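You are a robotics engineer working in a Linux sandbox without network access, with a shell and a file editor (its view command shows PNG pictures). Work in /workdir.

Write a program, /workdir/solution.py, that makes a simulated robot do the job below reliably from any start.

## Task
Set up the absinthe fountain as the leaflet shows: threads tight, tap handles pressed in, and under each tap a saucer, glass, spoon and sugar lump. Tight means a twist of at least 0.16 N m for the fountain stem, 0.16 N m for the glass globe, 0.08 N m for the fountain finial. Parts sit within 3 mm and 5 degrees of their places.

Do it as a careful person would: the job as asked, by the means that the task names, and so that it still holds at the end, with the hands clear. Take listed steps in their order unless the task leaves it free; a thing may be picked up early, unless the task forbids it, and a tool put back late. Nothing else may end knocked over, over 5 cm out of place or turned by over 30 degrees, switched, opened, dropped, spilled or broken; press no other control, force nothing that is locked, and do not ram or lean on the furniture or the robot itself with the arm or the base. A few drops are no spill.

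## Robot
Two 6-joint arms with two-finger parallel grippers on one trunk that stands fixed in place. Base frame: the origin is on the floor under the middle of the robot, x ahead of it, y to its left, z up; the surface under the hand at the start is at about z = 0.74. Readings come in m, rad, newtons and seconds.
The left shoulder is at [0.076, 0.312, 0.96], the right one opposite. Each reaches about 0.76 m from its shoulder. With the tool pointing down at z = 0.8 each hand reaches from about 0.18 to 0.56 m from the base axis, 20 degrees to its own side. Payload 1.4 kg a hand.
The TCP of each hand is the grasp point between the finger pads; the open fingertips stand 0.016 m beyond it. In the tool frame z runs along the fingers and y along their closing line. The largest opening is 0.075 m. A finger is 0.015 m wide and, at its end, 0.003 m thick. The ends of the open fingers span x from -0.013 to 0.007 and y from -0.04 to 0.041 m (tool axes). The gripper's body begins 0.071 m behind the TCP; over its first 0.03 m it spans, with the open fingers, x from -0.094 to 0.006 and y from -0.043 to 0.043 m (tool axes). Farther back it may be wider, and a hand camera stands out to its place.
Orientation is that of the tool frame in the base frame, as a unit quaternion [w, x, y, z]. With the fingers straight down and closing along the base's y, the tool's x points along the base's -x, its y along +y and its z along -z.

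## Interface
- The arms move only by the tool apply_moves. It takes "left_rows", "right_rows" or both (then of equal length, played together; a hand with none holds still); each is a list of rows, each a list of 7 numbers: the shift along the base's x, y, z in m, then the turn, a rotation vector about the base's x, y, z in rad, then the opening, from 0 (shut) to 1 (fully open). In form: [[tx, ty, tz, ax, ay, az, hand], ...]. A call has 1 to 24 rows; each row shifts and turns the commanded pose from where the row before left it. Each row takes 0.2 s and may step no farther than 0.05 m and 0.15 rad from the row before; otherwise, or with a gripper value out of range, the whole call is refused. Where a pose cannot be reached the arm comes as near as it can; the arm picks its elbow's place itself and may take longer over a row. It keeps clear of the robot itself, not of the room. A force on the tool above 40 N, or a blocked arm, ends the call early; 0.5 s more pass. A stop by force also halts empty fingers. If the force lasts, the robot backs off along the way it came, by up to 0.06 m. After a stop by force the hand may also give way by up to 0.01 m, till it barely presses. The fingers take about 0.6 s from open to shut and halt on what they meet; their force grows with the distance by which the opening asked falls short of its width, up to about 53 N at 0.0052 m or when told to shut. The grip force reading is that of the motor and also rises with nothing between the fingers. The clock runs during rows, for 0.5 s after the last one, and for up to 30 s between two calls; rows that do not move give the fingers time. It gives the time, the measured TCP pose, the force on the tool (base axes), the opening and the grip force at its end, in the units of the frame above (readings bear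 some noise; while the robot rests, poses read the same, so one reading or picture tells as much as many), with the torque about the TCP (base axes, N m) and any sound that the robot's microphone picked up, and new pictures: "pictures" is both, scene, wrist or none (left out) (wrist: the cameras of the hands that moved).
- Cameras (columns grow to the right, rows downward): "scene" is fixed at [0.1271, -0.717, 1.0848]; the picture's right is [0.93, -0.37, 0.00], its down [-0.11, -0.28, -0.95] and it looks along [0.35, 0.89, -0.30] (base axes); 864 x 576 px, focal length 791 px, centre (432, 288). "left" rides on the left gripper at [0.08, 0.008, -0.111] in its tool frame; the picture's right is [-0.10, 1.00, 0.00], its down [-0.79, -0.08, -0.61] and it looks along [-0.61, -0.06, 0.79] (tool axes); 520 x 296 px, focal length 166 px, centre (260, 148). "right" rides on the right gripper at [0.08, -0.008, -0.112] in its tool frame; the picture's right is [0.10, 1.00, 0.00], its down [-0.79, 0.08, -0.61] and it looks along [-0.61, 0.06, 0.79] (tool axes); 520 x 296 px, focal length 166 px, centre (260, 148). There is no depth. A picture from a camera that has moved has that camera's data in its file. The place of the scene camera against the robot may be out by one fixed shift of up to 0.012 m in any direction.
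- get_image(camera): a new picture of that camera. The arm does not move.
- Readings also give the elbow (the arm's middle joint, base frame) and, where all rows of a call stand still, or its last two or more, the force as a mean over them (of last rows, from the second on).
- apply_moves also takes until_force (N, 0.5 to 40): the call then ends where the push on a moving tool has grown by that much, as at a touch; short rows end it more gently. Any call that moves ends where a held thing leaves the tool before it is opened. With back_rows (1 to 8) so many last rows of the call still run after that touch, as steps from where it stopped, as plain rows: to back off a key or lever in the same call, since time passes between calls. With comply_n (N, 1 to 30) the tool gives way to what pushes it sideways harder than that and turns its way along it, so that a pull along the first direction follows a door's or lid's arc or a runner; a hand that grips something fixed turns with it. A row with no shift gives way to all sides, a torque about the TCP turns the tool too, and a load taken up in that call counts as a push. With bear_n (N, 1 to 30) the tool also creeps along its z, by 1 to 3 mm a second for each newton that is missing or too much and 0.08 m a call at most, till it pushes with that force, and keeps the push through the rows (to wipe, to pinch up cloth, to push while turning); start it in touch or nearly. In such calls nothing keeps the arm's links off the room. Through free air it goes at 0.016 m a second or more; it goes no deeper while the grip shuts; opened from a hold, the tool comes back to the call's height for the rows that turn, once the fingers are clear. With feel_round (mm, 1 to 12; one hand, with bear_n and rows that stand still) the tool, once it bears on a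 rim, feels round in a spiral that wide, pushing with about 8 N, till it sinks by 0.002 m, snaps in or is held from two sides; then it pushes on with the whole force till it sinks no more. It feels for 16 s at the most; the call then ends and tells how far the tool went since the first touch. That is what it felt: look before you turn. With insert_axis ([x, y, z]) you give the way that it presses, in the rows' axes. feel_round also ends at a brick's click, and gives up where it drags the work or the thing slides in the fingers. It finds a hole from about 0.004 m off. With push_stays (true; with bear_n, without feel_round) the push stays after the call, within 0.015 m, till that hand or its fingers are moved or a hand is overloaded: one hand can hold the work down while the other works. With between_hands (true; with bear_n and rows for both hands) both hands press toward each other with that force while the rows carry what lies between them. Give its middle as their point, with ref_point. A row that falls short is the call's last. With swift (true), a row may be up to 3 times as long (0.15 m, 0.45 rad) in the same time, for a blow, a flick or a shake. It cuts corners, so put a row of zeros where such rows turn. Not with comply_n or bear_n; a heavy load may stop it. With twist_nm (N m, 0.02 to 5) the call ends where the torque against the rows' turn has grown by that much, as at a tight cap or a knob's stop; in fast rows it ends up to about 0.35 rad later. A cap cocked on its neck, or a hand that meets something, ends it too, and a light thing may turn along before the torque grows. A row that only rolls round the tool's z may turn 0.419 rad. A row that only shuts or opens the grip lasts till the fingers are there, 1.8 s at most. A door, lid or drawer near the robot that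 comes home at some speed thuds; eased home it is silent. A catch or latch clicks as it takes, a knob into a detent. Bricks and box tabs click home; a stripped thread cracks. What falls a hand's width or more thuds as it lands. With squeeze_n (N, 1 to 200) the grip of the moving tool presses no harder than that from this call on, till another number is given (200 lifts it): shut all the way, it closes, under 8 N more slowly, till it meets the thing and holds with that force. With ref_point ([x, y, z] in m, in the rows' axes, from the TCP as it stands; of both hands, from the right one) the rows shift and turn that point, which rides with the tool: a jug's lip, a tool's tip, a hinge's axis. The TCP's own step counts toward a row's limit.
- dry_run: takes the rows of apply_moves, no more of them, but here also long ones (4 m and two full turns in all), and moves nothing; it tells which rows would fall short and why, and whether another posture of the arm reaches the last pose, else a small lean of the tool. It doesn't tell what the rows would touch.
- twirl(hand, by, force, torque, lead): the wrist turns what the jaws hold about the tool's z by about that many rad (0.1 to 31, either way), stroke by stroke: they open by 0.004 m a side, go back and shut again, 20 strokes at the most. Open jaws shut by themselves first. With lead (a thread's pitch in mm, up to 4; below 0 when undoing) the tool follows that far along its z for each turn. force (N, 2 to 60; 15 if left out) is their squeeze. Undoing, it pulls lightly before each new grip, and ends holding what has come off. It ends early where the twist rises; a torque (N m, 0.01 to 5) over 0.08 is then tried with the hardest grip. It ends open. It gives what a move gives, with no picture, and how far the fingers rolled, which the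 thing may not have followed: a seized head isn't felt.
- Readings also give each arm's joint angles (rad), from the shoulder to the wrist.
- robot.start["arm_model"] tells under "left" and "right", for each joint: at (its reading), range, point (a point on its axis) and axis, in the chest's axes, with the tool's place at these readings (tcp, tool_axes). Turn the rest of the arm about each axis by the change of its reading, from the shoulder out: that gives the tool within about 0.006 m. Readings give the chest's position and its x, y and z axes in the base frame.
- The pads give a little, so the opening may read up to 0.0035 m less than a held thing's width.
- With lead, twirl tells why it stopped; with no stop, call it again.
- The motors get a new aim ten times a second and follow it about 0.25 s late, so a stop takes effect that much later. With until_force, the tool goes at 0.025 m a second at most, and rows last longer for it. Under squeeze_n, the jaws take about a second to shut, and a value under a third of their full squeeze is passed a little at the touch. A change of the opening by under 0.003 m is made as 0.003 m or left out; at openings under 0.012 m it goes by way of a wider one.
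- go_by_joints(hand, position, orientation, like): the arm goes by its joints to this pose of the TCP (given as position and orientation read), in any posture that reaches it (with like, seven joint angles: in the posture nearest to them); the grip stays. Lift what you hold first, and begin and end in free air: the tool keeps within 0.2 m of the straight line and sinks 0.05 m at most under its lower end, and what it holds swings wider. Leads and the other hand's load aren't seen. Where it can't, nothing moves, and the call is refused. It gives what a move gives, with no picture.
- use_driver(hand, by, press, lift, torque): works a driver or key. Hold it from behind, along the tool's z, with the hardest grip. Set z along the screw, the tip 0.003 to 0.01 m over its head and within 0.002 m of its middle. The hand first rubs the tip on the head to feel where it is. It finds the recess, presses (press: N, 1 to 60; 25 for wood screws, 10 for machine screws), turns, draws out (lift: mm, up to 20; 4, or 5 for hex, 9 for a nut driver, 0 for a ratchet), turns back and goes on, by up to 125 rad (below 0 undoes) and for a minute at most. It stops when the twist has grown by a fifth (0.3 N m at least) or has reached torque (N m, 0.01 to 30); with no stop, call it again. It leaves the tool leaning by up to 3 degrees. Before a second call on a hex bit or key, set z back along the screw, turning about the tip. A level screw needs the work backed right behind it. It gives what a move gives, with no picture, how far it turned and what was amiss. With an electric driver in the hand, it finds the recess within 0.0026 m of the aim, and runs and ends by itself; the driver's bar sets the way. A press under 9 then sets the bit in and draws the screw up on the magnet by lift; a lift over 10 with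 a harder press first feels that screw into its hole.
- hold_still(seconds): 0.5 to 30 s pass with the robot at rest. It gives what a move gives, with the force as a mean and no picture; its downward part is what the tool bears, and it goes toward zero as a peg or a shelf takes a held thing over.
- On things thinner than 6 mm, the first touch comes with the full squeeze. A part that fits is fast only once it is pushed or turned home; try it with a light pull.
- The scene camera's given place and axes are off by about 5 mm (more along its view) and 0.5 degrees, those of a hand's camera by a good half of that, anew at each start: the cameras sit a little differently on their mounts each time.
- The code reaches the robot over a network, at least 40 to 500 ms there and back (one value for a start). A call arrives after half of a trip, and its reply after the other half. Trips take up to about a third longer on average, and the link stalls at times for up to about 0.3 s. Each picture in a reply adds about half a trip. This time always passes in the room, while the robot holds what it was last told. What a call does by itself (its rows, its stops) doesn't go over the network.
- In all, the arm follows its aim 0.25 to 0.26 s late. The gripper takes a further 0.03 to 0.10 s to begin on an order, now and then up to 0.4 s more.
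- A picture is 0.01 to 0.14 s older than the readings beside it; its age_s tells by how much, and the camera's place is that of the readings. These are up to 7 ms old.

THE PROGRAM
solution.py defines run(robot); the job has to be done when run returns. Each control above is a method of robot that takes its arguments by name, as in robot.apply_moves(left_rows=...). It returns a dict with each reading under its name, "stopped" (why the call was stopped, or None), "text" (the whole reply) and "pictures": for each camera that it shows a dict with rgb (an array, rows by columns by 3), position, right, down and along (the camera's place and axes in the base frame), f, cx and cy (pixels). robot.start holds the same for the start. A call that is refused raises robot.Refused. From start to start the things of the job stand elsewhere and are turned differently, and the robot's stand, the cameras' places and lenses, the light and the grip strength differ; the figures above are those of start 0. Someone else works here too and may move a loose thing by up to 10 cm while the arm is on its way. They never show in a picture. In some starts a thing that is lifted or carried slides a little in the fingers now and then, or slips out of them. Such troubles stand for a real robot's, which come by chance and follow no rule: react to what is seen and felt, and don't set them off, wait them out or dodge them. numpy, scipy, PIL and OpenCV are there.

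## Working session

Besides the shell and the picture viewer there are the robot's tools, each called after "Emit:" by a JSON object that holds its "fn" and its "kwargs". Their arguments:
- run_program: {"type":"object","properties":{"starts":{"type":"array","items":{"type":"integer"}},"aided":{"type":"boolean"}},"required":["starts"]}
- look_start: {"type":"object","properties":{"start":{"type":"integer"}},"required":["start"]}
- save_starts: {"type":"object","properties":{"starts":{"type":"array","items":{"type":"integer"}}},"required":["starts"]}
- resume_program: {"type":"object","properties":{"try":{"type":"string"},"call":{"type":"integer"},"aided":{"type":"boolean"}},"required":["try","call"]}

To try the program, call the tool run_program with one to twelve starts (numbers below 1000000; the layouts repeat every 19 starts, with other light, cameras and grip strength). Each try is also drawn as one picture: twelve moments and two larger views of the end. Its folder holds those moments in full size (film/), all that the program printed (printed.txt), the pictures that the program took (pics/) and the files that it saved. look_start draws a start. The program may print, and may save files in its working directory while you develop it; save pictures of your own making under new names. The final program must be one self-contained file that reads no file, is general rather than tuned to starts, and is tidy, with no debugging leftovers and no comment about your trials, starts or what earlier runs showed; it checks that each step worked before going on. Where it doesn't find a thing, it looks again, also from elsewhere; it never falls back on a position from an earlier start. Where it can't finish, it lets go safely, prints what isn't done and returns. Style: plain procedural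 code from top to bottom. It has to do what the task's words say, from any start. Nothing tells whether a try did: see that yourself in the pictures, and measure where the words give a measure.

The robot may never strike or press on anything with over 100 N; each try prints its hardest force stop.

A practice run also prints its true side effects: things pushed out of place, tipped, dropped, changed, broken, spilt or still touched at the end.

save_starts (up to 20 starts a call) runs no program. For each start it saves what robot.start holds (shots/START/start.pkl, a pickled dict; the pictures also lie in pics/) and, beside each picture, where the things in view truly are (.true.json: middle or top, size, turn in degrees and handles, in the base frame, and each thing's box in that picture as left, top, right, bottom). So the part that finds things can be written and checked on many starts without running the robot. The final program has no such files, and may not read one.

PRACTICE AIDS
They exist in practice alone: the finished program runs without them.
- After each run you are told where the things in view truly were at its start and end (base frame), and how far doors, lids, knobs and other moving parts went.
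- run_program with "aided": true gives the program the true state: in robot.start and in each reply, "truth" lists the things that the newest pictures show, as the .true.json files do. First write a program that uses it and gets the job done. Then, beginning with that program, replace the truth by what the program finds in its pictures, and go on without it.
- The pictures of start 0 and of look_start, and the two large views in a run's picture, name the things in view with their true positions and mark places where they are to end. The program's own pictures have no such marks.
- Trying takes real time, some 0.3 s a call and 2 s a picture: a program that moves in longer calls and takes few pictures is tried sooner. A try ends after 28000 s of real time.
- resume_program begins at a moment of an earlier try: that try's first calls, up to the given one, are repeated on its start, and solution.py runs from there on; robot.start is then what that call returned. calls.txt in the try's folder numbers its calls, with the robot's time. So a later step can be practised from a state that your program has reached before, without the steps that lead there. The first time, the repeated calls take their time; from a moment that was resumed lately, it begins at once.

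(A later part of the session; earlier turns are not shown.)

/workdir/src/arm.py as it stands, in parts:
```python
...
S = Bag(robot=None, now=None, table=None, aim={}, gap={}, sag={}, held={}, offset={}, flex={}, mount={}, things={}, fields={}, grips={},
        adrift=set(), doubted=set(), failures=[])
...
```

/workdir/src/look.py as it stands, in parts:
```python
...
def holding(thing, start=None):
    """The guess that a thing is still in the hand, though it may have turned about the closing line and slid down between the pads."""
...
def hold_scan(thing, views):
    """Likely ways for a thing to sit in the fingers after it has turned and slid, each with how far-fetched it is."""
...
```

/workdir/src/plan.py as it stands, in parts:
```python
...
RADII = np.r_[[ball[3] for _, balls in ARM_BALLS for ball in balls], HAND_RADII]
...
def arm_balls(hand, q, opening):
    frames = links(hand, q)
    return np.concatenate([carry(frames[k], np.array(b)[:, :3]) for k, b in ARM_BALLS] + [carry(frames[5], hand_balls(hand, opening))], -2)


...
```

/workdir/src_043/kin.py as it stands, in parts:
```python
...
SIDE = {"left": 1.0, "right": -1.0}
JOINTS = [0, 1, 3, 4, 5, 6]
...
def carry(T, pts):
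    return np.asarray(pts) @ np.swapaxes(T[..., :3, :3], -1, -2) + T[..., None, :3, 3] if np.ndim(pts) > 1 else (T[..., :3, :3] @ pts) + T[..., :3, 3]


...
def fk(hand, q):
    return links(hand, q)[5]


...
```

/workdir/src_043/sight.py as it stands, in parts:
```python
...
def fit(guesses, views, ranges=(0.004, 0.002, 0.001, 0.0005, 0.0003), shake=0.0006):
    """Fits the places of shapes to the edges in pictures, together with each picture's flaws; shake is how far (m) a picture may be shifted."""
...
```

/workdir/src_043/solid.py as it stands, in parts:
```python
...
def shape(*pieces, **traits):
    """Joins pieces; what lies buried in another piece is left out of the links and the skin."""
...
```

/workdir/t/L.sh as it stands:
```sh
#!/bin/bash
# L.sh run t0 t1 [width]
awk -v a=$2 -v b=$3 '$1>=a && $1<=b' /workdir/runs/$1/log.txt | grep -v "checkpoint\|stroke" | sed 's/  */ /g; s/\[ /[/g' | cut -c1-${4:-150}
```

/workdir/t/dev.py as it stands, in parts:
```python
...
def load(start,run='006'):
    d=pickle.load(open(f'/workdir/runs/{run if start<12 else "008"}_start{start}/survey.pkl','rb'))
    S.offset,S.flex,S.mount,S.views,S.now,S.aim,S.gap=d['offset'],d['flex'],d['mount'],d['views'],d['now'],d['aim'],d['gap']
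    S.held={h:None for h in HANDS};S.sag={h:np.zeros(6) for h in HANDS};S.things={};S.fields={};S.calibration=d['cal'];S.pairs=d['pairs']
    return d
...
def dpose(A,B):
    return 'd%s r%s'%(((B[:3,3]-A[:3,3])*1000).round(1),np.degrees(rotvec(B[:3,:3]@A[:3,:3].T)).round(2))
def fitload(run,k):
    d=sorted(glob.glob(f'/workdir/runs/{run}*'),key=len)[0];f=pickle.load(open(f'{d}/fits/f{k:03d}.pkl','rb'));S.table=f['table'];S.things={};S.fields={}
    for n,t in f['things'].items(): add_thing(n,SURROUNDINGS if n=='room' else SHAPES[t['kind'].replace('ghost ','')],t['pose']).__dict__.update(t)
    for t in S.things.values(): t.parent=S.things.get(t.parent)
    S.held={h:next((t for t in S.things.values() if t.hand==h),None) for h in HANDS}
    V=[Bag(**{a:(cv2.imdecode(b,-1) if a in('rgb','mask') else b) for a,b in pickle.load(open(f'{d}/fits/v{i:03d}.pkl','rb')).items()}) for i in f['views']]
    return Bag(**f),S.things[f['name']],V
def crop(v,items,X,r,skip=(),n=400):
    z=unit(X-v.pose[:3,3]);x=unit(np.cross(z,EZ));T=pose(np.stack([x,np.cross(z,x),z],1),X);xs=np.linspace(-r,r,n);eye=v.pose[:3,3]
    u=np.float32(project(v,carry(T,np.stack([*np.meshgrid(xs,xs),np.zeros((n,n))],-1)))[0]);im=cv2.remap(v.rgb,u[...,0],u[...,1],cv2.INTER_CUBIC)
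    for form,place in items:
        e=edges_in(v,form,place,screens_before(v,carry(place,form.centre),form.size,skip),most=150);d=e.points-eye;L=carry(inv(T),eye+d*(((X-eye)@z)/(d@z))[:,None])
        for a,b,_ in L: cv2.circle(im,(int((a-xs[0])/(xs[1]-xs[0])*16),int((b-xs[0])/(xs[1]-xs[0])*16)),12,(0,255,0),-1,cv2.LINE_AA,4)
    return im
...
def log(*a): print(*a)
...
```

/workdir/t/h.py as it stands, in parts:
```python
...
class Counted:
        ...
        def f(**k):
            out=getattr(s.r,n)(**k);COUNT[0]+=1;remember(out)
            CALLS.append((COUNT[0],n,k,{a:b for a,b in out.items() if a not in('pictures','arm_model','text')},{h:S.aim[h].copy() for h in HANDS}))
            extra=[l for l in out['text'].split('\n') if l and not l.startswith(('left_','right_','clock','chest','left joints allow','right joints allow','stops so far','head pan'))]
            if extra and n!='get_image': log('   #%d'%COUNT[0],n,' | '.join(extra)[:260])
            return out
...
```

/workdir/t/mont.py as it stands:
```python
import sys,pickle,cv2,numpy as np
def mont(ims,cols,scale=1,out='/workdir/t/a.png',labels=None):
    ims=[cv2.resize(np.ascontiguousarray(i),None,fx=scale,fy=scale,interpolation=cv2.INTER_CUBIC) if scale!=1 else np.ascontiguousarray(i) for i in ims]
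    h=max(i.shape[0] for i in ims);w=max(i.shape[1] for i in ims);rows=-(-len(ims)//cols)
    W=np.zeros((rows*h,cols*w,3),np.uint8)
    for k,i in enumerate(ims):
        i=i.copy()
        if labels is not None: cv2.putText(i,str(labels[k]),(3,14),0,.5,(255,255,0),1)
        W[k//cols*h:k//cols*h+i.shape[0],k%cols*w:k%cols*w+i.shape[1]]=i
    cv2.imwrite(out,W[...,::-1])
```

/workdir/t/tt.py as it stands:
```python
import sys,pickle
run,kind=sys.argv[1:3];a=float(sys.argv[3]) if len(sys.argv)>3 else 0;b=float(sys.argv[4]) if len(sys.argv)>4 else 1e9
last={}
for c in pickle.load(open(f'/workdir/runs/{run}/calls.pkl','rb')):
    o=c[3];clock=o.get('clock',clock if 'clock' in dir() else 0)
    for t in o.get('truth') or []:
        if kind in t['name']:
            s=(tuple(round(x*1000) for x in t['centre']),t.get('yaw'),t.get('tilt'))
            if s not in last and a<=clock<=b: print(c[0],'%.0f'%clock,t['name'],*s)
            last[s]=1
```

View /workdir/runs/044_start42/film.png

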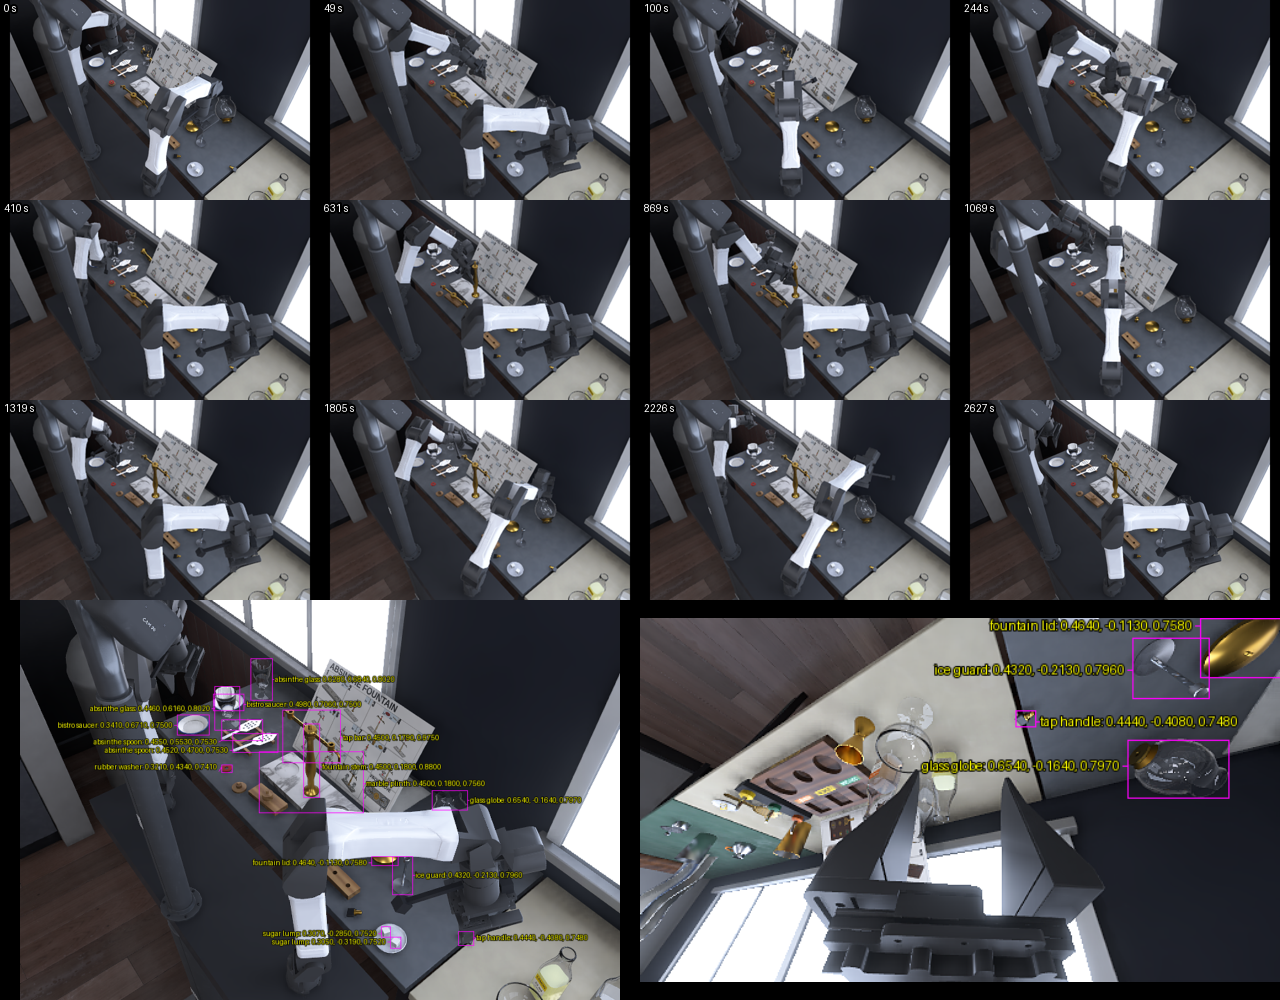

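```bash
cd /workdir; cat t/dev.py; cat t/v1.py; cat src/sight.py
```

```text
import os
os.environ['OPENBLAS_NUM_THREADS']='1'
import sys,pickle,time,glob,json
sys.path.insert(0,'/workdir/t')
for _m in open('/workdir/src/ORDER').read().split():
    exec(compile(open(f'/workdir/src/{_m}.py').read(),f'/workdir/src/{_m}.py','exec'))
from mont import mont
np.set_printoptions(precision=3,suppress=True,linewidth=200)
def reset():
    for h in HANDS: S.offset[h]=np.zeros(6);S.flex[h]=USUAL_FLEX.copy();S.mount[h]=nominal_mount(h);S.held[h]=None
def truth(start):
    out={}
    for c in ['scene','left','right']:
        for t in json.load(open(f'/workdir/shots/{start%19}/pics/000_{c}.true.json'))['things']:
            out[(t['name'],tuple(t['centre']))]=t
    return list(out.values())
def load(start,run='006'):
    d=pickle.load(open(f'/workdir/runs/{run if start<12 else "008"}_start{start}/survey.pkl','rb'))
    S.offset,S.flex,S.mount,S.views,S.now,S.aim,S.gap=d['offset'],d['flex'],d['mount'],d['views'],d['now'],d['aim'],d['gap']
    S.held={h:None for h in HANDS};S.sag={h:np.zeros(6) for h in HANDS};S.things={};S.fields={};S.calibration=d['cal'];S.pairs=d['pairs']
    return d
def cloud():
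    P=S.pairs;V=S.views
    first=np.cumsum([0]+[len(v.spots) for v in V[:30]]);spots=np.concatenate([v.spots for v in V[:30]]);T=np.array([v.pose for v in V])
    a=np.einsum('nij,nj->ni',T[P[:,0],:3,:3],spots[first[P[:,0]]+P[:,1]]);b=np.einsum('nij,nj->ni',T[P[:,2],:3,:3],spots[first[P[:,2]]+P[:,3]])
    ca,cb=T[P[:,0],:3,3],T[P[:,2],:3,3];n=np.cross(a,b);nn=(n*n).sum(1)
    ta=(np.cross(cb-ca,b)*n).sum(1)/nn;tb=(np.cross(cb-ca,a)*n).sum(1)/nn
    ok=(nn>0.3**2)&(ta>0.05)&(tb>0.05)&(ta<.6)&(tb<.6)
    return ((ca+a*ta[:,None]+cb+b*tb[:,None])/2)[ok]
def rectify(v,T,xs,ys):
    G=np.stack([*np.meshgrid(xs,ys),np.zeros((len(ys),len(xs)))],-1)
    u,d=project(v,G@T[:3,:3].T+T[:3,3]);u=np.float32(u);u[d<.02]=-99
    return cv2.remap(v.rgb,u[...,0],u[...,1],cv2.INTER_CUBIC),cv2.remap(1-hand_mask(v),u[...,0],u[...,1],cv2.INTER_NEAREST)>0,d
def ortho(views,T,xs,ys):
    A=[]
    for v in views:
        im,ok,d=rectify(v,T,xs,ys);A.append(np.where((ok&(d<.5))[...,None],np.float32(im),np.nan))
    import warnings;warnings.simplefilter('ignore')
    return np.uint8(np.nan_to_num(np.nanmedian(A,0)))
def grid(im,xs,ys,step,every=1):
    im=np.ascontiguousarray(im);ov=im.copy()
    for ax,vals in enumerate((xs,ys)):
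        for k in range(int(np.ceil(min(vals)/step)),int(np.floor(max(vals)/step))+1):
            p=int(round((k*step-vals[0])/(vals[1]-vals[0])))
            cv2.line(ov,*([(p,0),(p,9999)] if ax==0 else [(0,p),(9999,p)]),(0,255,255) if k%every==0 else (0,140,140),1)
            if k%every==0: cv2.putText(im,'%g'%round(k*step*1000),(p+2,10) if ax==0 else (0,p-2),0,.38,(255,255,0),1);cv2.putText(ov,'%g'%round(k*step*1000),(p+2,10) if ax==0 else (0,p-2),0,.38,(255,255,0),1)
    return cv2.addWeighted(im,.7,ov,.3,0)
def close():
    load(0);return pickle.load(open('/workdir/runs/007_start0/close.pkl','rb'))
def facing(v,X,up=EZ):
    z=unit(X-v.pose[:3,3]);x=unit(np.cross(z,up));return pose(np.stack([x,np.cross(z,x),z],1),X)
def upgrade(V):
    for v in V:
        if hasattr(v,'tools'): v.mask=hand_mask(v);continue
        P=v.pose.copy();T=v.tool.copy();q=v.q.copy()
        v.time=1.0;v.gaps={v.hand:v.gap,other(v.hand):.075};v.facing=rest_joints(other(v.hand))-S.offset[other(v.hand)];v.facing_torque=np.zeros(6)
        place_view(v);v.pose,v.tool,v.q=P,T,q;v.tools[v.hand]=T;prepare(v)
    return V
def overlay(v,items,X,r,size=380,aspect=.76,up=EZ,skip=()):
    T=facing(v,X,up);xs=np.linspace(-r,r,size);k=int(size*(1-aspect)/2);ys=xs[k:size-k];im=rectify(v,T,xs,ys)[0];eye=v.pose[:3,3]
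    for form,place in items:
        e=edges_in(v,form,place,screens_before(v,carry(place,form.centre),form.size,skip),most=600);d=e.points-eye;P=eye+d*(((X-eye)@T[:3,2])/(d@T[:3,2]))[:,None];L=carry(inv(T),P)
        for (x,y,_),o in zip(L,e.outline): cv2.circle(im,(int((x-xs[0])/(xs[1]-xs[0])*16),int((y-ys[0])/(xs[1]-xs[0])*16)),12,(0,255,0) if o else (255,0,255),-1,cv2.LINE_AA,4)
    return im
def found(s):
    load(s);upgrade(S.views);S.table,P=pickle.load(open(f'/workdir/t/found{s}.pkl','rb'))
    for n,p in P.items(): add_thing(n,SHAPES[n.rstrip(' 12')],p)
    add_thing('room',SURROUNDINGS,S.table)
def topview(scale=450,extra=()):
    im=np.full((int(.75*scale),int(1.45*scale),3),30,np.uint8);px=lambda P:np.int32(np.c_[(.98-P[:,1])*scale,(.88-P[:,0])*scale])
    cv2.fillConvexPoly(im,cv2.convexHull(px(carry(S.table,TABLE.corners))),(70,75,85))
    for h in HANDS:
        for r in (.5,.6,.7): cv2.circle(im,tuple(px(np.array([[.06,.3*SIDE[h]]]))[0]),int(r*scale),(0,110,0) if h=='left' else (110,0,0),1)
    col={GOLD:(230,180,0),STEEL:(170,190,200),GLASS:(90,200,230),WHITE:(235,235,235),WOOD:(150,100,60),RED:(255,0,0),BLUE:(0,0,255),BLACK:(0,0,0),GREY:(120,120,120)}
    A=[(carry(t.pose,t.shape.skin),t.shape.paints) for t in S.things.values() if t.kind in SHAPES]+[(P,np.full(len(P),RED)) for P in extra]
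    P=np.concatenate([a for a,_ in A]);M=np.concatenate([m for _,m in A]);o=np.argsort(P[:,2])
    for (u,v),m in zip(px(P[o]),M[o]): cv2.circle(im,(int(u),int(v)),0,col[m],-1)
    return im
def state(run,cp):
    d=pickle.load(open(f'/workdir/runs/{run}/cp_{cp}.pkl','rb'));things=d.pop('things');held=d.pop('held');S.__dict__.update(d);S.things={}
    for n,t in things.items(): add_thing(n,SURROUNDINGS if n=='room' else SHAPES[n.rstrip(' 12')],t['pose']).__dict__.update(t)
    S.held={h:S.things.get(n) for h,n in held.items()}
    C=pickle.load(open(f'/workdir/runs/{run}/calls.pkl','rb'));S.now=[c[3] for c in C if c[0]<=S.count and c[1]!='get_image'][-1]
    S.views=pickle.load(open(f'/workdir/runs/{run}/views.pkl','rb'));return S.views
def dpose(A,B):
    return 'd%s r%s'%(((B[:3,3]-A[:3,3])*1000).round(1),np.degrees(rotvec(B[:3,:3]@A[:3,:3].T)).round(2))
def fitload(run,k):
    d=sorted(glob.glob(f'/workdir/runs/{run}*'),key=len)[0];f=pickle.load(open(f'{d}/fits/f{k:03d}.pkl','rb'));S.table=f['table'];S.things={};S.fields={}
    for n,t in f['things'].items(): add_thing(n,SURROUNDINGS if n=='room' else SHAPES[t['kind'].replace('ghost ','')],t['pose']).__dict__.update(t)
    for t in S.things.values(): t.parent=S.things.get(t.parent)
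    S.held={h:next((t for t in S.things.values() if t.hand==h),None) for h in HANDS}
    V=[Bag(**{a:(cv2.imdecode(b,-1) if a in('rgb','mask') else b) for a,b in pickle.load(open(f'{d}/fits/v{i:03d}.pkl','rb')).items()}) for i in f['views']]
    return Bag(**f),S.things[f['name']],V
def crop(v,items,X,r,skip=(),n=400):
    z=unit(X-v.pose[:3,3]);x=unit(np.cross(z,EZ));T=pose(np.stack([x,np.cross(z,x),z],1),X);xs=np.linspace(-r,r,n);eye=v.pose[:3,3]
    u=np.float32(project(v,carry(T,np.stack([*np.meshgrid(xs,xs),np.zeros((n,n))],-1)))[0]);im=cv2.remap(v.rgb,u[...,0],u[...,1],cv2.INTER_CUBIC)
    for form,place in items:
        e=edges_in(v,form,place,screens_before(v,carry(place,form.centre),form.size,skip),most=150);d=e.points-eye;L=carry(inv(T),eye+d*(((X-eye)@z)/(d@z))[:,None])
        for a,b,_ in L: cv2.circle(im,(int((a-xs[0])/(xs[1]-xs[0])*16),int((b-xs[0])/(xs[1]-xs[0])*16)),12,(0,255,0),-1,cv2.LINE_AA,4)
    return im
def note(*a): pass
def log(*a): print(*a)
def moment(run,k,cp,count=None):
    """state at fit k of a run (calibration from checkpoint cp), with the fit applied"""
    d=sorted(glob.glob(f'/workdir/runs/{run}*'),key=len)[0];st=int(d.split('start')[-1])
    if cp: c=pickle.load(open(cp if '/' in cp else f'{d}/cp_{cp}.pkl','rb'))
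    else: load(st);c=dict(adrift=set())
    for key in('things','held','last','count'): c.pop(key,0)
    S.__dict__.update(c);f,th,V=fitload(run,k);C=pickle.load(open(f'{d}/calls.pkl','rb'))
    last=[x for x in C if x[1]!='get_image' and x[3]['clock']<=V[-1].time+.01][-1];S.now=last[3];S.aim=last[4]
    if f.hand: th.in_hand=f.place
    else: th.pose=f.place
    return f,th,V
def ghosts():
    G={n:add_thing('ghost '+n,S.things[n].shape,np.eye(4)) for n,p,seat in STEPS[:2]+STEPS[3:6]}
    for n,p,seat in STEPS[:2]+STEPS[3:6]: G[n].pose=(G[p].pose if p in G else S.things[p].pose)@seat;G[n].since=1e9
def cpload(run,cp):
    d=f'/workdir/runs/{run}';c=pickle.load(open(f'{d}/cp_{cp}.pkl','rb'));things=c.pop('things');held=c.pop('held');S.now=c.pop('last');c.pop('count');S.__dict__.update(c);S.things={};S.fields={}
    for n,t in things.items(): add_thing(n,SURROUNDINGS if n=='room' else SHAPES[t['kind']],t['pose']).__dict__.update(t)
    for t in S.things.values(): t.parent=S.things.get(t.parent)
    S.held={h:S.things.get(n) for h,n in held.items()}
exec(open('/workdir/t/dev.py').read())
ims=[]
for a in sys.argv[1:]:
    run,k=a.split(':');f,th,V=fitload(run,int(k))
    for v in V[-2:]:
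        im=v.rgb.copy();pl=f.place if not f.hand else v.tools[f.hand]@f.place
        e=edges_in(v,th.shape,pl,screens_before(v,carry(pl,th.shape.centre),th.shape.size,[th.name]))
        im=cv2.resize(im,None,fx=1.3,fy=1.3)
        for (x,y) in e.pixels: cv2.circle(im,(int(x*1.3+.6),int(y*1.3+.6)),0,(0,255,0),-1)
        ims.append(im[::-1,::-1].copy());print(v.hand,(v.pose[:3,3]-pl[:3,3])*1000)
mont(ims,2,1,'t/a.png')
THIRDS = np.full(3, 1 / 3, np.float32)
SWELLING = (1.2, 0.45)


def ramp(x, low, high):
    return np.clip((x - low) / (high - low), 0, 1)


def lookup(image, pixels):
    pixels = np.float32(pixels)
    return cv2.remap(image, pixels[..., 0], pixels[..., 1], cv2.INTER_LINEAR, borderMode=cv2.BORDER_REPLICATE)


def tints(view, rgb):
    """Warmth and yellow-green of colours, whatever their brightness and the camera's cast."""
    red, green, blue = (rgb[..., k] * view.balance[k] for k in range(3))
    total = red + green + blue + 30
    return (red - blue) / total, (green - (red + blue) / 2) / total, total / 3 - 10


def likeness(view, rgb, material):
    """How well colours suit a material, from 0 to 1."""
    warm, green, light = tints(view, rgb)
    if material == GOLD:
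        return np.maximum(ramp(warm, 0.08, 0.2) * ramp(green, -0.002, 0.025), ramp(light, 190, 220) * ramp(green, 0.008, 0.025))
    if material == WOOD:
        return ramp(warm, 0.07, 0.14) * ramp(green, 0.025, 0.005) * ramp(green, -0.1, -0.06)
    if material == RED:
        return ramp(green, -0.06, -0.12) * ramp(warm, 0.08, 0.18)
    if material == BLUE:
        return ramp(warm, -0.08, -0.18)
    if material == BLACK:
        return ramp(light, 0.8 * view.level, 0.5 * view.level)
    return ramp(light, 1.2 * view.level, 1.8 * view.level) * ramp(np.abs(warm), 0.14, 0.08)


def prepare(view):
    """Measures a picture's colour cast, the brightness of its greys and its grain."""
    rgb = np.float32(view.rgb[::3, ::3]).reshape(-1, 3)
    light = rgb.mean(1)
    grey = rgb[(np.ptp(rgb, axis=1) < 0.35 * light) & (light > 25) & (light < 235)]
    ratio = np.median(grey / grey.mean(1, keepdims=True), 0) if len(grey) > 100 else np.ones(3)
    view.mask, view.balance = hand_mask(view), np.float32(1 / ratio)
    view.level = float(np.clip(np.percentile(light, 45), 45, 110))
    view.grain = float(np.median(np.abs(np.diff(np.float32(view.rgb[::4, :, 1]), 2, axis=1)))) / 1.65 + 0.5


def place_in(view, thing):
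    return thing.pose if thing.hand is None else view.tools[thing.hand] @ thing.in_hand


def behind_hand(view, points):
    return lookup(view.mask, project(view, np.atleast_2d(points))[0][None])[0] > 0


def screens_before(view, centre, size, skip=()):
    """The pieces of the hands and the known things that may hide something round a point."""
    way = view.pose[:3, 3] - centre
    items = [(t.shape, place_in(view, t), 0.0006) for t in S.things.values() if t.name not in skip and t.since <= view.time and not t.absent]
    items += [(form, view.tools[hand] @ place, -0.0008) for hand in HANDS for form, place in hand_parts(view.gaps[hand])]
    screens = [screen for item in items for screen in opaque(*item)]
    frames, boxes = np.array([frame for _, frame, _ in screens]), np.array([piece.box for piece, _, _ in screens])
    share = np.linspace(0, 0.95, 20)[:, None]
    line = carry(inv(frames), centre + share * way)
    away = norm(np.maximum(np.maximum(boxes[:, :1] - line, line - boxes[:, 1:]), 0), axis=-1)
    return [screen for screen, near in zip(screens, (away < (1 - share.T) * size + norm(way) / 40).any(1)) if near]


def behind_arm(view, points):
    balls, rays = view.arm[:, :3] - view.pose[:3, 3], points - view.pose[:3, 3]
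    along, length = balls @ rays.T, rays ** 2 @ np.ones(3)
    nearest = np.clip(along / length, 0, 1)
    return (nearest * (nearest * length - 2 * along) < (view.arm[:, 3] ** 2 - balls ** 2 @ np.ones(3))[:, None]).any(0)


def in_picture(view, pixels, depth, border=3):
    return (depth > 0.02) & (np.abs(pixels[..., 0] - view.centre[0]) < view.centre[0] - border) & (
        np.abs(pixels[..., 1] - view.centre[1]) < view.centre[1] - border)


def edges_in(view, form, place, screens=(), most=200):
    """The edges of a shape that a picture should show."""
    points, normals, materials, outline = contour(form, place, view.pose[:3, 3])
    pixels, depth = project(view, points)
    kept = np.nonzero(in_picture(view, pixels, depth))[0]
    spacing = 1.6
    kept = kept[thinned(pixels[kept], spacing)]
    if len(kept) > 1.5 * most:
        kept = kept[thinned(pixels[kept], spacing * len(kept) / most / 1.2)]
    kept = kept[~blocked(opaque(form, place) + list(screens), points[kept], view.pose[:3, 3]) & ~behind_arm(view, points[kept])]
    across = unit((normals[kept] @ view.pose[:3, :3])[:, :2])
    return Bag(points=points[kept], normals=normals[kept], pixels=pixels[kept], depth=depth[kept], across=across,
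               materials=materials[kept], outline=outline[kept])


def edge_profiles(view, edges, reach):
    """How strongly the picture shows each edge at offsets across it, in half pixels from -reach to reach."""
    offsets = np.arange(-2 * reach - 3, 2 * reach + 4) / 2
    line = edges.pixels[:, None] + offsets[:, None] * edges.across[:, None]
    along = edges.across[:, None, ::-1] * (0.9, -0.9)
    image = view.rgb
    left, middle, right = (np.float32(lookup(image, line + k * along)) for k in (-1, 0, 1))
    colours = (left + middle + right) / 3
    step = colours[:, 4:-2] - colours[:, 2:-4]
    change = np.sqrt(np.maximum(3 * step ** 2 @ THIRDS - 2 * (step @ THIRDS) ** 2, 0))
    sideways = np.sqrt((right - left)[:, 3:-3] ** 2 @ THIRDS) / 1.8
    floor = view.grain + 0.045 * (colours[:, 3:-3] @ THIRDS + 20)
    strength = change ** 2 / (change ** 2 + floor ** 2 + 2 * sideways ** 2)
    cue = np.full(strength.shape, 0.3)
    for material in (GOLD, WOOD, RED, BLUE, WHITE):
        rows = (edges.materials == material) & edges.outline
        if rows.any():
            like = likeness(view, colours[rows], material)
            cue[rows] = np.clip(like[:, :-6] - like[:, 6:], 0.3 if material == WHITE else -0.4, 1)
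    return strength * (0.45 + 0.55 * cue), change


def glass_profiles(edges, rows, strength, scale):
    """Glass shows as a band of many edges that stops at its outline; tells how clearly it stops at each offset, along a stretch of outline."""
    spread, inward, outward = np.hypot(0.002 * scale * np.array([0.7, 0.3, 1.8]), (0.8, 0, 2))
    smooth = ndimage.gaussian_filter1d(strength[rows], spread, mode="nearest")
    inner, outer = (ndimage.shift(smooth, (0, shift), order=1, mode="nearest") for shift in (inward, -outward))
    points, across = edges.points[rows], edges.across[rows]
    near = np.exp(-0.5 * (norm(points - points[:, None], axis=2) / 0.015) ** 2) * np.maximum(across @ across.T, 0) ** 4
    return 3.6 * np.maximum(near @ (inner - 1.2 * outer) / (near.sum(1, keepdims=True) + 1), 0)


def peaks_of(strength, change):
    """Keeps the strengths only where the change is at its steepest, and tells the offsets of those places."""
    before, here, after = change[:, :-2], change[:, 1:-1], change[:, 2:]
    shift = np.clip((after - before) / np.maximum(2 * (2 * here - before - after), 1e-6), -0.5, 0.5)
    offsets = (np.arange(here.shape[1]) - (here.shape[1] - 1) / 2 + shift) / 2
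    return strength[:, 1:-1] * ((here >= before) & (here > after)) * np.sqrt(np.sqrt(here / (here.max(1, keepdims=True) + 1e-6))), offsets


def edge_slopes(view, edges, place):
    """Pixels that each edge moves across itself for a turn about, and a shift along, the shape's own axes."""
    R = view.pose[:3, :3]
    pull = np.c_[edges.across, -((edges.pixels - view.centre) / view.f * edges.across).sum(1)] @ R.T * (view.f / edges.depth)[:, None]
    return np.c_[np.cross(edges.points - place[:3, 3], pull) @ place[:3, :3], pull @ place[:3, :3]]


def guess(form, place, spread, skip=(), hand=None):
    """A shape's supposed place, in the base frame or a hand's tool frame; spread is its covariance in the shape's own axes."""
    return Bag(form=form, start=place, place=place, prior=np.linalg.inv(spread), skip=skip, hand=hand)


def edge_misses(view, form, place, screens, width, flaws=np.zeros(4)):
    """How far each edge lies from the likeliest edge of the picture near it, with its weight, and how well the picture bears it out.

    The picture's flaws, in pixels, are a shift and a swelling of glass and of other outlines.
    """
    edges = edges_in(view, form, place, screens)
    if len(edges.points) < 8:
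        return None
    scale = view.f / np.median(edges.depth)
    sigma = np.hypot(width * scale, 0.7)
    glassy = edges.materials == GLASS
    slopes = np.c_[edge_slopes(view, edges, place), edges.across, glassy, edges.outline & ~glassy]
    edges.pixels = edges.pixels + flaws[:2] + (slopes[:, -2:] @ flaws[2:])[:, None] * edges.across
    strength, change = edge_profiles(view, edges, int(min(2.2 * sigma + 2, 24) + 0.004 * scale * glassy.any()))
    if glassy.any():
        strength[glassy] = change[glassy] = glass_profiles(edges, glassy, strength, scale)
    strength, offsets = peaks_of(strength, change)
    weights = strength * np.exp(-0.5 * (offsets / sigma) ** 2)
    best = np.arange(len(weights)), weights.argmax(1)
    trust = np.where(glassy, 0.6 / max(3, glassy.sum() / 25), 1 / max(3, (~glassy).sum() / 25))
    weight = trust * weights[best] ** 2 / (weights.sum(1) + 0.05) / (0.3 + 0.15 * sigma + 0.0002 * scale) ** 2
    support = np.average((strength * np.exp(-0.5 * (offsets / np.hypot(0.8, 0.0005 * scale)) ** 2)).max(1), weights=1 - 0.7 * glassy)
    return Bag(slopes=slopes, miss=offsets[best], weight=weight, support=support, scale=scale)


def fit(guesses, views, ranges=(0.004, 0.002, 0.001, 0.0005, 0.0003), shake=0.0006):
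    """Fits the places of shapes to the edges in pictures, together with each picture's flaws; shake is how far (m) a picture may be shifted."""
    size, holders = 6 * len(guesses), [item.hand for item in guesses]
    flaws = np.zeros((len(views), 2 + 2 * len(guesses)))
    for item in guesses:
        item.frames = [np.eye(4) if item.hand is None else view.tools[item.hand] for view in views]
        item.screens = [screens_before(view, carry(frame @ item.start, item.form.centre), item.form.size + 0.01, item.skip)
                        for view, frame in zip(views, item.frames)]
    for width in ranges:
        H, g, answers = linalg.block_diag(*[item.prior for item in guesses]), [], []
        for item in guesses:
            moved = inv(item.start) @ item.place
            g = np.r_[g, -item.prior @ np.r_[rotvec(moved[:3, :3]), moved[:3, 3]]]
            item.each, item.counts = np.zeros((2, len(views)))
        for v, view in enumerate(views):
            rows, shaky = np.zeros((0, size + flaws.shape[1] + 1)), 0.15
            for k, item in enumerate(guesses):
                own = np.r_[0, 1, 2 * k + 2, 2 * k + 3]
                seen = edge_misses(view, item.form, item.frames[v] @ item.place, item.screens[v], width, flaws[v, own])
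                if seen:
                    new = np.zeros((len(seen.miss), rows.shape[1]))
                    new[:, np.r_[6 * k:6 * k + 6, size + own, -1]] = np.c_[seen.slopes, seen.miss] * np.sqrt(seen.weight)[:, None]
                    rows, item.each[v], item.counts[v] = np.r_[rows, new], seen.support, len(seen.miss)
                    shaky = shaky if view.hand in holders else np.hypot(0.3, shake * seen.scale)
            A, prior = rows.T @ rows, np.r_[shaky, shaky, np.tile(SWELLING, len(guesses))] ** -2
            answers.append(np.linalg.solve(A[size:-1, size:-1] + np.diag(prior), np.c_[A[size:-1, :size], A[size:-1, -1] - prior * flaws[v]]))
            H, g = H + A[:size, :size] - A[:size, size:-1] @ answers[-1][:, :-1], g + A[:size, -1] - A[:size, size:-1] @ answers[-1][:, -1]
        steps = np.linalg.solve(H, g)
        flaws += np.reshape([answer @ np.r_[-steps, 1] for answer in answers], flaws.shape)
        for item, step in zip(guesses, steps.reshape(-1, 6)):
            item.place = item.place @ pose(rot(step[:3]), step[3:])
    for k, item in enumerate(guesses):
        weights = np.sqrt(np.minimum(item.counts, 100))
        item.spread, item.support = np.linalg.inv(H)[6 * k:6 * k + 6, 6 * k:6 * k + 6], float(item.each @ weights / (weights.sum() + 1e-9))
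        item.times, item.flaws = np.array([view.time for view in views]), flaws
    return guesses[0]


def doubt(place, shift, lift, tilt, turn, up=EZ):
    """A covariance in a shape's own axes, from spreads (m, rad) across and about the upright."""
    axis = place[:3, :3].T @ up
    along = np.outer(axis, axis)
    result = np.zeros((6, 6))
    result[:3, :3] = turn ** 2 * along + tilt ** 2 * (np.eye(3) - along)
    result[3:, 3:] = lift ** 2 * along + shift ** 2 * (np.eye(3) - along)
    return result
```

```bash
cd /workdir; cat > t/hs.py <<'E'
exec(open('/workdir/t/dev.py').read())
ims=[]
for a in sys.argv[1:]:
    run,k=a.split(':');f,th,V=fitload(run,int(k));S.now={'clock':0}
    tool=lambda h:V[0].tools[h]
    th.in_hand=f.start
    t0=time.process_time()
    r=fit([holding(th)],V,(0.005,0.003,0.002,0.001,0.0005,0.0003),0.002);print(a,th.name,'plain %.2f'%r.support,dpose(f.start,r.place),'sd',np.degrees(np.sqrt(np.diag(r.spread)[:3])).round(1))
    best=r;bm=0
    for start,odd in hold_scan(th,V):
        t=fit([holding(th,start)],V,(0.003,0.002,0.001,0.0005,0.0003),0.002);print('   %.2f odd %.3f n %d'%(t.support,odd,t.counts.sum()),dpose(f.start,t.place))
        if t.support-odd>bm: best,bm=t,t.support-odd
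    print('   cpu %.1f'%(time.process_time()-t0))
    for x in (r,best): v=V[-1];P=v.tools[f.hand]@x.place;ims.append(crop(v,[(th.shape,P)],carry(v.tools[f.hand]@r.place,th.shape.centre),th.shape.size*1.2,[th.name],300))
mont(ims,4,1,'t/a.png')
E
python3 t/hs.py 044_start42:14 044_start42:15
```

```text
044_start42:14 stem plain 0.38 d[-2.2  1.  -7.3] r[-0.1  -3.28 -0.39] sd [0.2 0.9 0.9]
   0.67 odd 0.013 n 126 d[ -2.6   0.4 -29.3] r[ -0.03 -19.61  -0.32]
   0.37 odd 0.023 n 165 d[ 2.1  0.5 34.9] r[-0.07  6.1  -0.21]
   0.35 odd 0.038 n 137 d[  1.4  -0.1 -30.1] r[  0.01 -34.34  -0.23]
   0.32 odd 0.014 n 169 d[-1.5  0.3 12.3] r[-0.05 -3.31 -0.2 ]
   0.46 odd 0.059 n 111 d[ 11.5   0.6 -91.1] r[  0.03 -43.62  -0.28]
   0.43 odd 0.074 n 100 d[ -0.4   1.9 -91.4] r[  0.04 -37.68  -0.64]
   cpu 0.6
044_start42:15 stem plain 0.36 d[-0.7  1.   0. ] r[-0.09 -0.1  -0.46] sd [0.3 0.8 0.9]
   0.69 odd 0.019 n 126 d[  2.8  -0.3 -34.6] r[ -0.01 -21.1   -0.01]
   0.17 odd 0.015 n 181 d[-37.    0.3  -1.7] r[-0.03 -5.76 -0.18]
   0.21 odd 0.016 n 175 d[-29.9  -0.1  -7.6] r[ 0.05 -6.83  0.22]
   0.17 odd 0.023 n 175 d[-23.8  -0.2  41.6] r[ 0.07 21.21  0.15]
   0.20 odd 0.017 n 165 d[-34.8  -0.8  23.8] r[0.23 9.53 0.7 ]
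   0.41 odd 0.054 n 170 d[ 7.8 -1.4 33.8] r[0.07 3.11 0.39]
   cpu 0.7
```

```bash
cd /workdir; for r in 45 52; do n=$(grep -n "washer could not be reached" runs/044_start$r/log.txt | head -1 | cut -d: -f1); sed -n "$((n-6)),$((n+22))p" runs/044_start$r/log.txt | sed 's/  */ /g; s/\[ /[/g' | cut -c1-170; python3 t/tt.py 044_start$r washer | head -8; echo; done
```

```text
 712 TRUE bar par [0. 0.] nom [0. 0.] z 219 yaw -1 tilt 0
 712 checkpoint bar call 381 cpu 50
 712 ===== washer left c3.0 at [0. 0. 1.5] w32/54 p72/72 to [387.5 143.8 988.5] final
 727 [34] place washer d[0.2 0.7 0.1] r[0. -0. -0.] sup [67] [73]
 730 [35] place washer d[-0.6 -0.1 0. ] r[0.1 -0.2 0.1] sup [69 66] [71 95]
 732 #391 apply_moves left hand out of reach, approached as far as the arm can: row 4 (row 4: the arm would meet the robot's body; short by 0.006 m and 0.0 rad)
 737 TROUBLE the washer could not be reached
 762 [36] found 1.01 washer d[0. -1.6 -0.2] r[0.1 -0. -0. ] sup [68 73 71 62] [96 80 96 85]
 762 ===== washer left c3.1 at [0. 0. 1.5] w32/54 p71/72 to [387.5 143.8 988.5] final
 769 [37] place washer d[0.3 0.4 0.1] r[0. 0. 0.] sup [66] [69]
 772 [38] place washer d[-0.2 0.1 0.1] r[0.1 0. -0. ] sup [65 71] [70 95]
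 777 [39] place washer d[-0.1 -0.1 -0.1] r[0. -0. -0.] sup [65 69 59] [70 92 96]
 782 shut, expected 31.6 F[0.1 -0.4 -0.1] M[-0.06, -0.02, 0.04] gap 31.5 grip 7
 786 [40] hold washer d[-0.2 0.3 0. ] r[0.1 0.3 -0.1] sup [61] [98]
 801 [41] hold washer d[0.1 0. -0.1] r[0.1 -0.8 -0. ] sup [59 32] [100 11]
 801 [42] align washer d[-0.2 -0. 0.3] r[0.1 -0.4 -0. ] sup [59 38] [99 13]
 801 [44] align bar d[-0.5 -0.2 0.6] r[-0.1 -0. -1.5] sup [59 47] [196 138]
 809 [46] align washer d[-0. -0. 0.2] r[0.2 0. -0.1] sup [59 51] [99 13]
 809 [48] align bar d[-0.4 -0.2 0. ] r[-0. -0. -0.] sup [57 48] [184 123]
 820 dab [0. 0. 0.] [-0.1 0.3 0. ] h 3.4 mouth 6.6 F[1.1 -0.3 0.1] M[0.02, 0.04, 0.01] gap 31.5 grip 7
 822 at 0.0 push 0.0 [-0.4 0.3 -0.5] F[2.1 -0.4 1.4] M[0.0, -0.01, -0.01] gap 31.5 grip 7
 828 [50] inspect washer d[-0.9 0.2 -0.3] r[0.3 0.9 -0. ] sup [54 49] [94 62]
 828 [52] inspect bar d[0. 0.2 0. ] r[0. -0. 0.1] sup [57 51] [174 119]
 828 off [-1.2 0.3 -0.4] 1.0 deg
 828 TRUE washer par [-1. 0.] nom [-1. 0.] z 234 yaw 0 tilt 0
 828 checkpoint washer call 450 cpu 58
 828 ===== globe right c4.4 at [0. 0. 135.5] w66/75 p31/7 to [386.6 143.5 991.1] final
 838 [54] place globe d[-2.1 -0.5 0.2] r[-0.3 0.1 -2.2] sup [76] [90]
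 841 [55] place globe d[-1.1 -0.3 0.8] r[0.2 -0. -0.1] sup [75 65] [88 108]
1 2 rubber washer (281, 442, 757) -88.0 0
305 602 washer holder (281, 442, 751) -88.0 0
419 782 rubber washer (281, 442, 758) -88.0 2
420 785 rubber washer (280, 442, 814) -88.0 2
423 791 rubber washer (494, 326, 1130) -122.0 45
424 795 rubber washer (381, 151, 1011) -177.0 2
425 800 rubber washer (380, 151, 1011) -177.0 2
429 803 rubber washer (377, 150, 1010) -178.0 1

 804 TRUE bar par [0. -1.] nom [0. -1.] z 219 yaw -1 tilt 0
 804 checkpoint bar call 473 cpu 76
 804 ===== washer left c3.1 at [0. 0. 1.5] w32/54 p81/80 to [372.1 198.5 990.8] final
 818 [52] place washer d[-0.6 -1.1 -0. ] r[0. 0. -0.] sup [72] [73]
 821 [53] place washer d[-0.3 -0.3 0.1] r[0. -0.1 -0. ] sup [72 70] [71 92]
 822 #483 apply_moves left hand out of reach, approached as far as the arm can: row 5 (row 5: the arm would meet the robot's body; short by 0.005 m and 0.0 rad)
 827 TROUBLE the washer could not be reached
 854 [54] found 1.04 washer d[0.3 0.6 -0.9] r[-0.1 -0. 0. ] sup [72 71 65 75] [104 91 64 97]
 854 ===== washer left c2.7 at [0. 0. 1.5] w32/54 p80/80 to [372.1 198.5 992.8] final
 862 [55] place washer d[1.2 -1.9 -0.1] r[0. 0. -0.] sup [71] [64]
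 864 [56] place washer d[-0.7 0.4 0.1] r[0. -0. -0.] sup [70 75] [64 82]
 869 [57] place washer d[-0.2 -0.2 -0.1] r[-0. -0. 0.] sup [69 75 70] [66 91 96]
 874 shut, expected 31.6 F[0.1 0.1 -0.4] M[-0.03, -0.02, 0.0] gap 31.3 grip 7
 878 [58] hold washer d[-0.3 -0.4 -0.8] r[0.3 -0.4 -0.1] sup [57] [100]
 892 [59] hold washer d[-0. -0.2 0. ] r[0.4 -0.4 -0.1] sup [60 54] [106 10]
 892 [60] align washer d[-0.1 -0.1 0. ] r[0.4 -0.3 -0.1] sup [60 49] [103 11]
 892 [62] align bar d[-2.2 0.9 -0.2] r[0.2 0. -1. ] sup [61 41] [180 124]
 897 [64] align washer d[0.1 -0. -0.2] r[0.4 0.2 -0.1] sup [59 42] [102 11]
 897 [66] align bar d[0.1 0. 0.1] r[0.1 0. 0. ] sup [62 41] [173 122]
 910 dab [0. 0. 0.] [-0.7 -0.1 0. ] h 2.9 mouth 6.6 F[1.1 -0.6 0.6] M[-0.02, -0.02, -0.04] gap 31.3 grip 7
 912 at 0.0 push 0.0 [-0.4 0.5 1.3] F[1. -1.5 1.9] M[-0.01, -0.01, -0.03] gap 31.3 grip 7
 917 [68] inspect washer d[0.1 -0.3 -0.3] r[0.4 0.1 0. ] sup [57 52] [87 55]
 917 [70] inspect bar d[-0.1 0.1 -0.1] r[0.1 0. 0.1] sup [62 42] [186 124]
 917 off [-0.4 -0.1 -0.2] 0.3 deg
 917 TRUE washer par [0. 0.] nom [0. -1.] z 234 yaw 12 tilt 0
 917 checkpoint washer call 546 cpu 85
 917 ===== globe right c7.2 at [0. 0. 2.8] w50/57 p36/32 to [223. 24.5 770.6] stop
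 928 [72] place globe d[-1.3 -1. -0.7] r[-0.1 0.1 -1.3] sup [65] [251]
 931 [73] place globe d[0.1 0.9 -0.8] r[0. -0. 0.1] sup [63 64] [250 184]
1 2 rubber washer (260, 420, 757) -92.0 0
513 874 rubber washer (261, 419, 759) -92.0 5
514 877 rubber washer (259, 418, 817) -92.0 6
517 882 rubber washer (409, 402, 1110) -111.0 38
518 886 rubber washer (392, 189, 1014) -164.0 6
519 891 rubber washer (392, 189, 1014) -165.0 6
523 894 rubber washer (390, 192, 1014) -166.0 5
524 895 rubber washer (390, 192, 1002) -166.0 5
```

```bash
cd /workdir; grep -h "would meet" runs/04[234]_start*/log.txt | sed 's/  */ /g' | cut -c1-150 | head -20; cat > t/sb.py <<'E'
exec(open('/workdir/t/dev.py').read())
import re
for d in sorted(glob.glob('runs/04[234]_start*')):
    ns=[int(m) for m in re.findall(r'#(\d+) apply_moves.*would meet',open(d+'/log.txt').read())]
    if not ns: continue
    C={c[0]:c for c in pickle.load(open(d+'/calls.pkl','rb'))}
    for n in ns:
        c=C[n];h='left' if 'left_rows' in c[2] else 'right';q=np.array(c[3][h+'_joint angles'])[JOINTS]
        P=arm_balls(h,q,.05);r=RADII
        k=np.argmin(np.hypot(P[4:,0]-.06,P[4:,1]-.3*SIDE[h])-r[4:])+4
        print(d[5:],n,h,q.round(2),'tcp',fk(h,q)[:3,3].round(2),'elbow',P[3].round(2),'near',k,P[k].round(3),'%.3f'%(np.hypot(P[k,0]-.06,P[k,1]-.3*SIDE[h])-r[k]))
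E
python3 t/sb.py
```

```text
 661 #386 apply_moves left hand out of reach, approached as far as the arm can: row 4 (row 4: the arm would meet the robot's body; short by 0.005 m an
 3169 #1774 apply_moves left hand out of reach, approached as far as the arm can: row 3 (row 3: the arm would meet the robot's body; short by 0.009 m 
 916 #560 apply_moves left hand out of reach, approached as far as the arm can: row 5 (row 5: the arm would meet the robot's body; short by 0.003 m an
 2170 #1381 apply_moves left hand out of reach, approached as far as the arm can: row 12 (row 12: the arm would meet the other arm; short by 0.023 m a
 2174 #1382 apply_moves right hand out of reach, approached as far as the arm can: row 3 (row 3: the arm would meet the other arm; short by 0.003 m an
 1240 #792 apply_moves left hand out of reach, approached as far as the arm can: row 1 (row 1: the arm would meet the robot's body; short by 0.004 m a
 1242 #794 apply_moves left hand out of reach, approached as far as the arm can: row 1 (row 1: the arm would meet the robot's body; short by 0.003 m a
 1246 #798 apply_moves left hand out of reach, approached as far as the arm can: row 1 (row 1: the arm would meet the robot's body; short by 0.003 m a
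 1251 #802 apply_moves left hand out of reach, approached as far as the arm can: row 1 (row 1: the arm would meet the robot's body; short by 0.003 m a
 4259 #2483 apply_moves left hand out of reach, approached as far as the arm can: row 4 (row 4: the arm would meet the robot's body; short by 0.009 m 
 732 #391 apply_moves left hand out of reach, approached as far as the arm can: row 4 (row 4: the arm would meet the robot's body; short by 0.006 m an
 1536 #843 apply_moves left hand out of reach, approached as far as the arm can: row 10 (row 10: the arm would meet the robot's body; short by 0.018 m
 822 #483 apply_moves left hand out of reach, approached as far as the arm can: row 5 (row 5: the arm would meet the robot's body; short by 0.005 m an
042_start37 386 left [-0.47  0.03  2.71  0.12  1.76  0.57] tcp [0.24 0.4  0.78] elbow [0.09 0.31 1.22] near 4 [0.134 0.338 1.247] 0.028
043_start40 1774 left [ 1.33  1.35  0.5   1.18  1.95 -1.73] tcp [ 0.29 -0.22  0.8 ] elbow [0.13 0.03 1.02] near 4 [0.129 0.015 1.076] 0.239
043_start52 560 left [-0.59  0.08  2.67  0.06  1.69  0.44] tcp [0.25 0.43 0.78] elbow [0.09 0.32 1.22] near 4 [0.14  0.353 1.246] 0.041
043_start52 1381 left [ 1.09 -0.03  1.82 -0.02  1.29 -1.25] tcp [ 0.29 -0.15  1.17] elbow [0.07 0.29 1.22] near 4 [0.072 0.277 1.282] -0.029
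043_start52 1382 right [0.25 0.98 1.47 0.99 0.73 1.19] tcp [ 0.39 -0.06  0.81] elbow [ 0.29 -0.24  1.11] near 4 [ 0.337 -0.229  1.144] 0.231
044_start40 792 left [ 0.07 -0.12  2.76  0.22  1.82  0.82] tcp [0.26 0.3  0.79] elbow [0.05 0.3  1.22] near 4 [0.102 0.297 1.251] -0.013
044_start40 794 left [ 0.07 -0.12  2.76  0.22  1.82  0.82] tcp [0.26 0.3  0.79] elbow [0.05 0.3  1.22] near 4 [0.102 0.297 1.251] -0.013
044_start40 798 left [ 0.07 -0.12  2.76  0.22  1.82  0.82] tcp [0.26 0.3  0.79] elbow [0.05 0.3  1.22] near 4 [0.102 0.297 1.251] -0.013
044_start40 802 left [ 0.07 -0.12  2.76  0.22  1.82  0.82] tcp [0.26 0.3  0.79] elbow [0.05 0.3  1.22] near 4 [0.102 0.297 1.251] -0.013
044_start40 2483 left [ 1.33  1.38  0.46  1.2   1.92 -1.72] tcp [ 0.29 -0.22  0.79] elbow [0.13 0.03 1.01] near 4 [0.131 0.013 1.067] 0.240
044_start45 391 left [-0.56  0.22  2.5   0.17  1.56 -0.03] tcp [0.27 0.43 0.78] elbow [0.13 0.34 1.22] near 4 [0.172 0.369 1.242] 0.077
044_start45 843 left [ 0.37 -0.6   2.83 -0.47  1.94  0.07] tcp [0.38 0.24 0.99] elbow [-0.06  0.35  1.18] near 6 [0.049 0.304 1.164] -0.031
044_start52 483 left [-0.59  0.14  2.57  0.18  1.57 -0.07] tcp [0.25 0.43 0.78] elbow [0.11 0.33 1.22] near 4 [0.153 0.362 1.246] 0.057
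```

```bash
cd /workdir; t/L.sh 044_start40 2280 2400 175 | head -50
```

```text
 2296 [194] place finial d[-0.7 1.3 -0.1] r[0. 0. 1.4] sup [36] [60]
 2299 [195] place finial d[0.6 -0.4 -0.3] r[-0.2 -0.2 -1.1] sup [34 40] [56 88]
 2304 [196] place finial d[0.1 -0.1 -0.3] r[-0.3 -0.3 -0.3] sup [38 41 45] [59 91 111]
 2310 shut, expected 21.6 F[-0.1 -0.3 0.3] M[0.0, 0.0, 0.0] gap 20.8 grip 31
 2313 [197] hold finial d[-1.5 -0.4 0.1] r[0. -0. -0.1] sup [52] [85]
 2326 #1404 apply_moves stopped in row 9 (left hand): the force on the tool passed its limit at 42 N (the readings are from after the stop); the commanded pose is now the meas
 2330 TROUBLE the left arm was held up: stopped in row 9 (left hand): the force on the tool passed its limit at 42 N (the readings are from after the stop); the commanded pose
 2335 aim found [-9.2 17.8 12.9]
 2348 [198] hold finial d[-0.1 0.2 0.2] r[-0.1 -0.2 0.2] sup [34 55] [88 40]
 2348 [199] align finial d[-0.2 0. 0.1] r[-0.1 -0.2 0.2] sup [33 54] [90 44]
 2348 [201] align lid d[1. -0.5 -0.3] r[-0.2 0.2 -0.1] sup [47 49] [130 137]
 2355 [203] align finial d[0.1 0. 0. ] r[-0.1 0.1 0.1] sup [37 44] [87 40]
 2355 [205] align lid d[0.2 -0.1 -0. ] r[-0.1 0.1 -0. ] sup [43 50] [123 133]
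 2369 dab [0. 0. 0.] [-0.5 -0. 0. ] h 0.1 mouth 4.1 F[1.8 -1. -0.2] M[0.03, 0.1, 0.02] gap 20.8 grip 31
 2373 ===== tighten finial right c3.7 [0. 0. 17.9] 18 pitch 78
 2390 [207] place lid d[0.2 0.8 0.7] r[0.2 0. 0.2] sup [63] [87]
 2393 [208] place lid d[0.1 -0.3 0.6] r[0.3 0.1 0.3] sup [63 59] [86 84]
```

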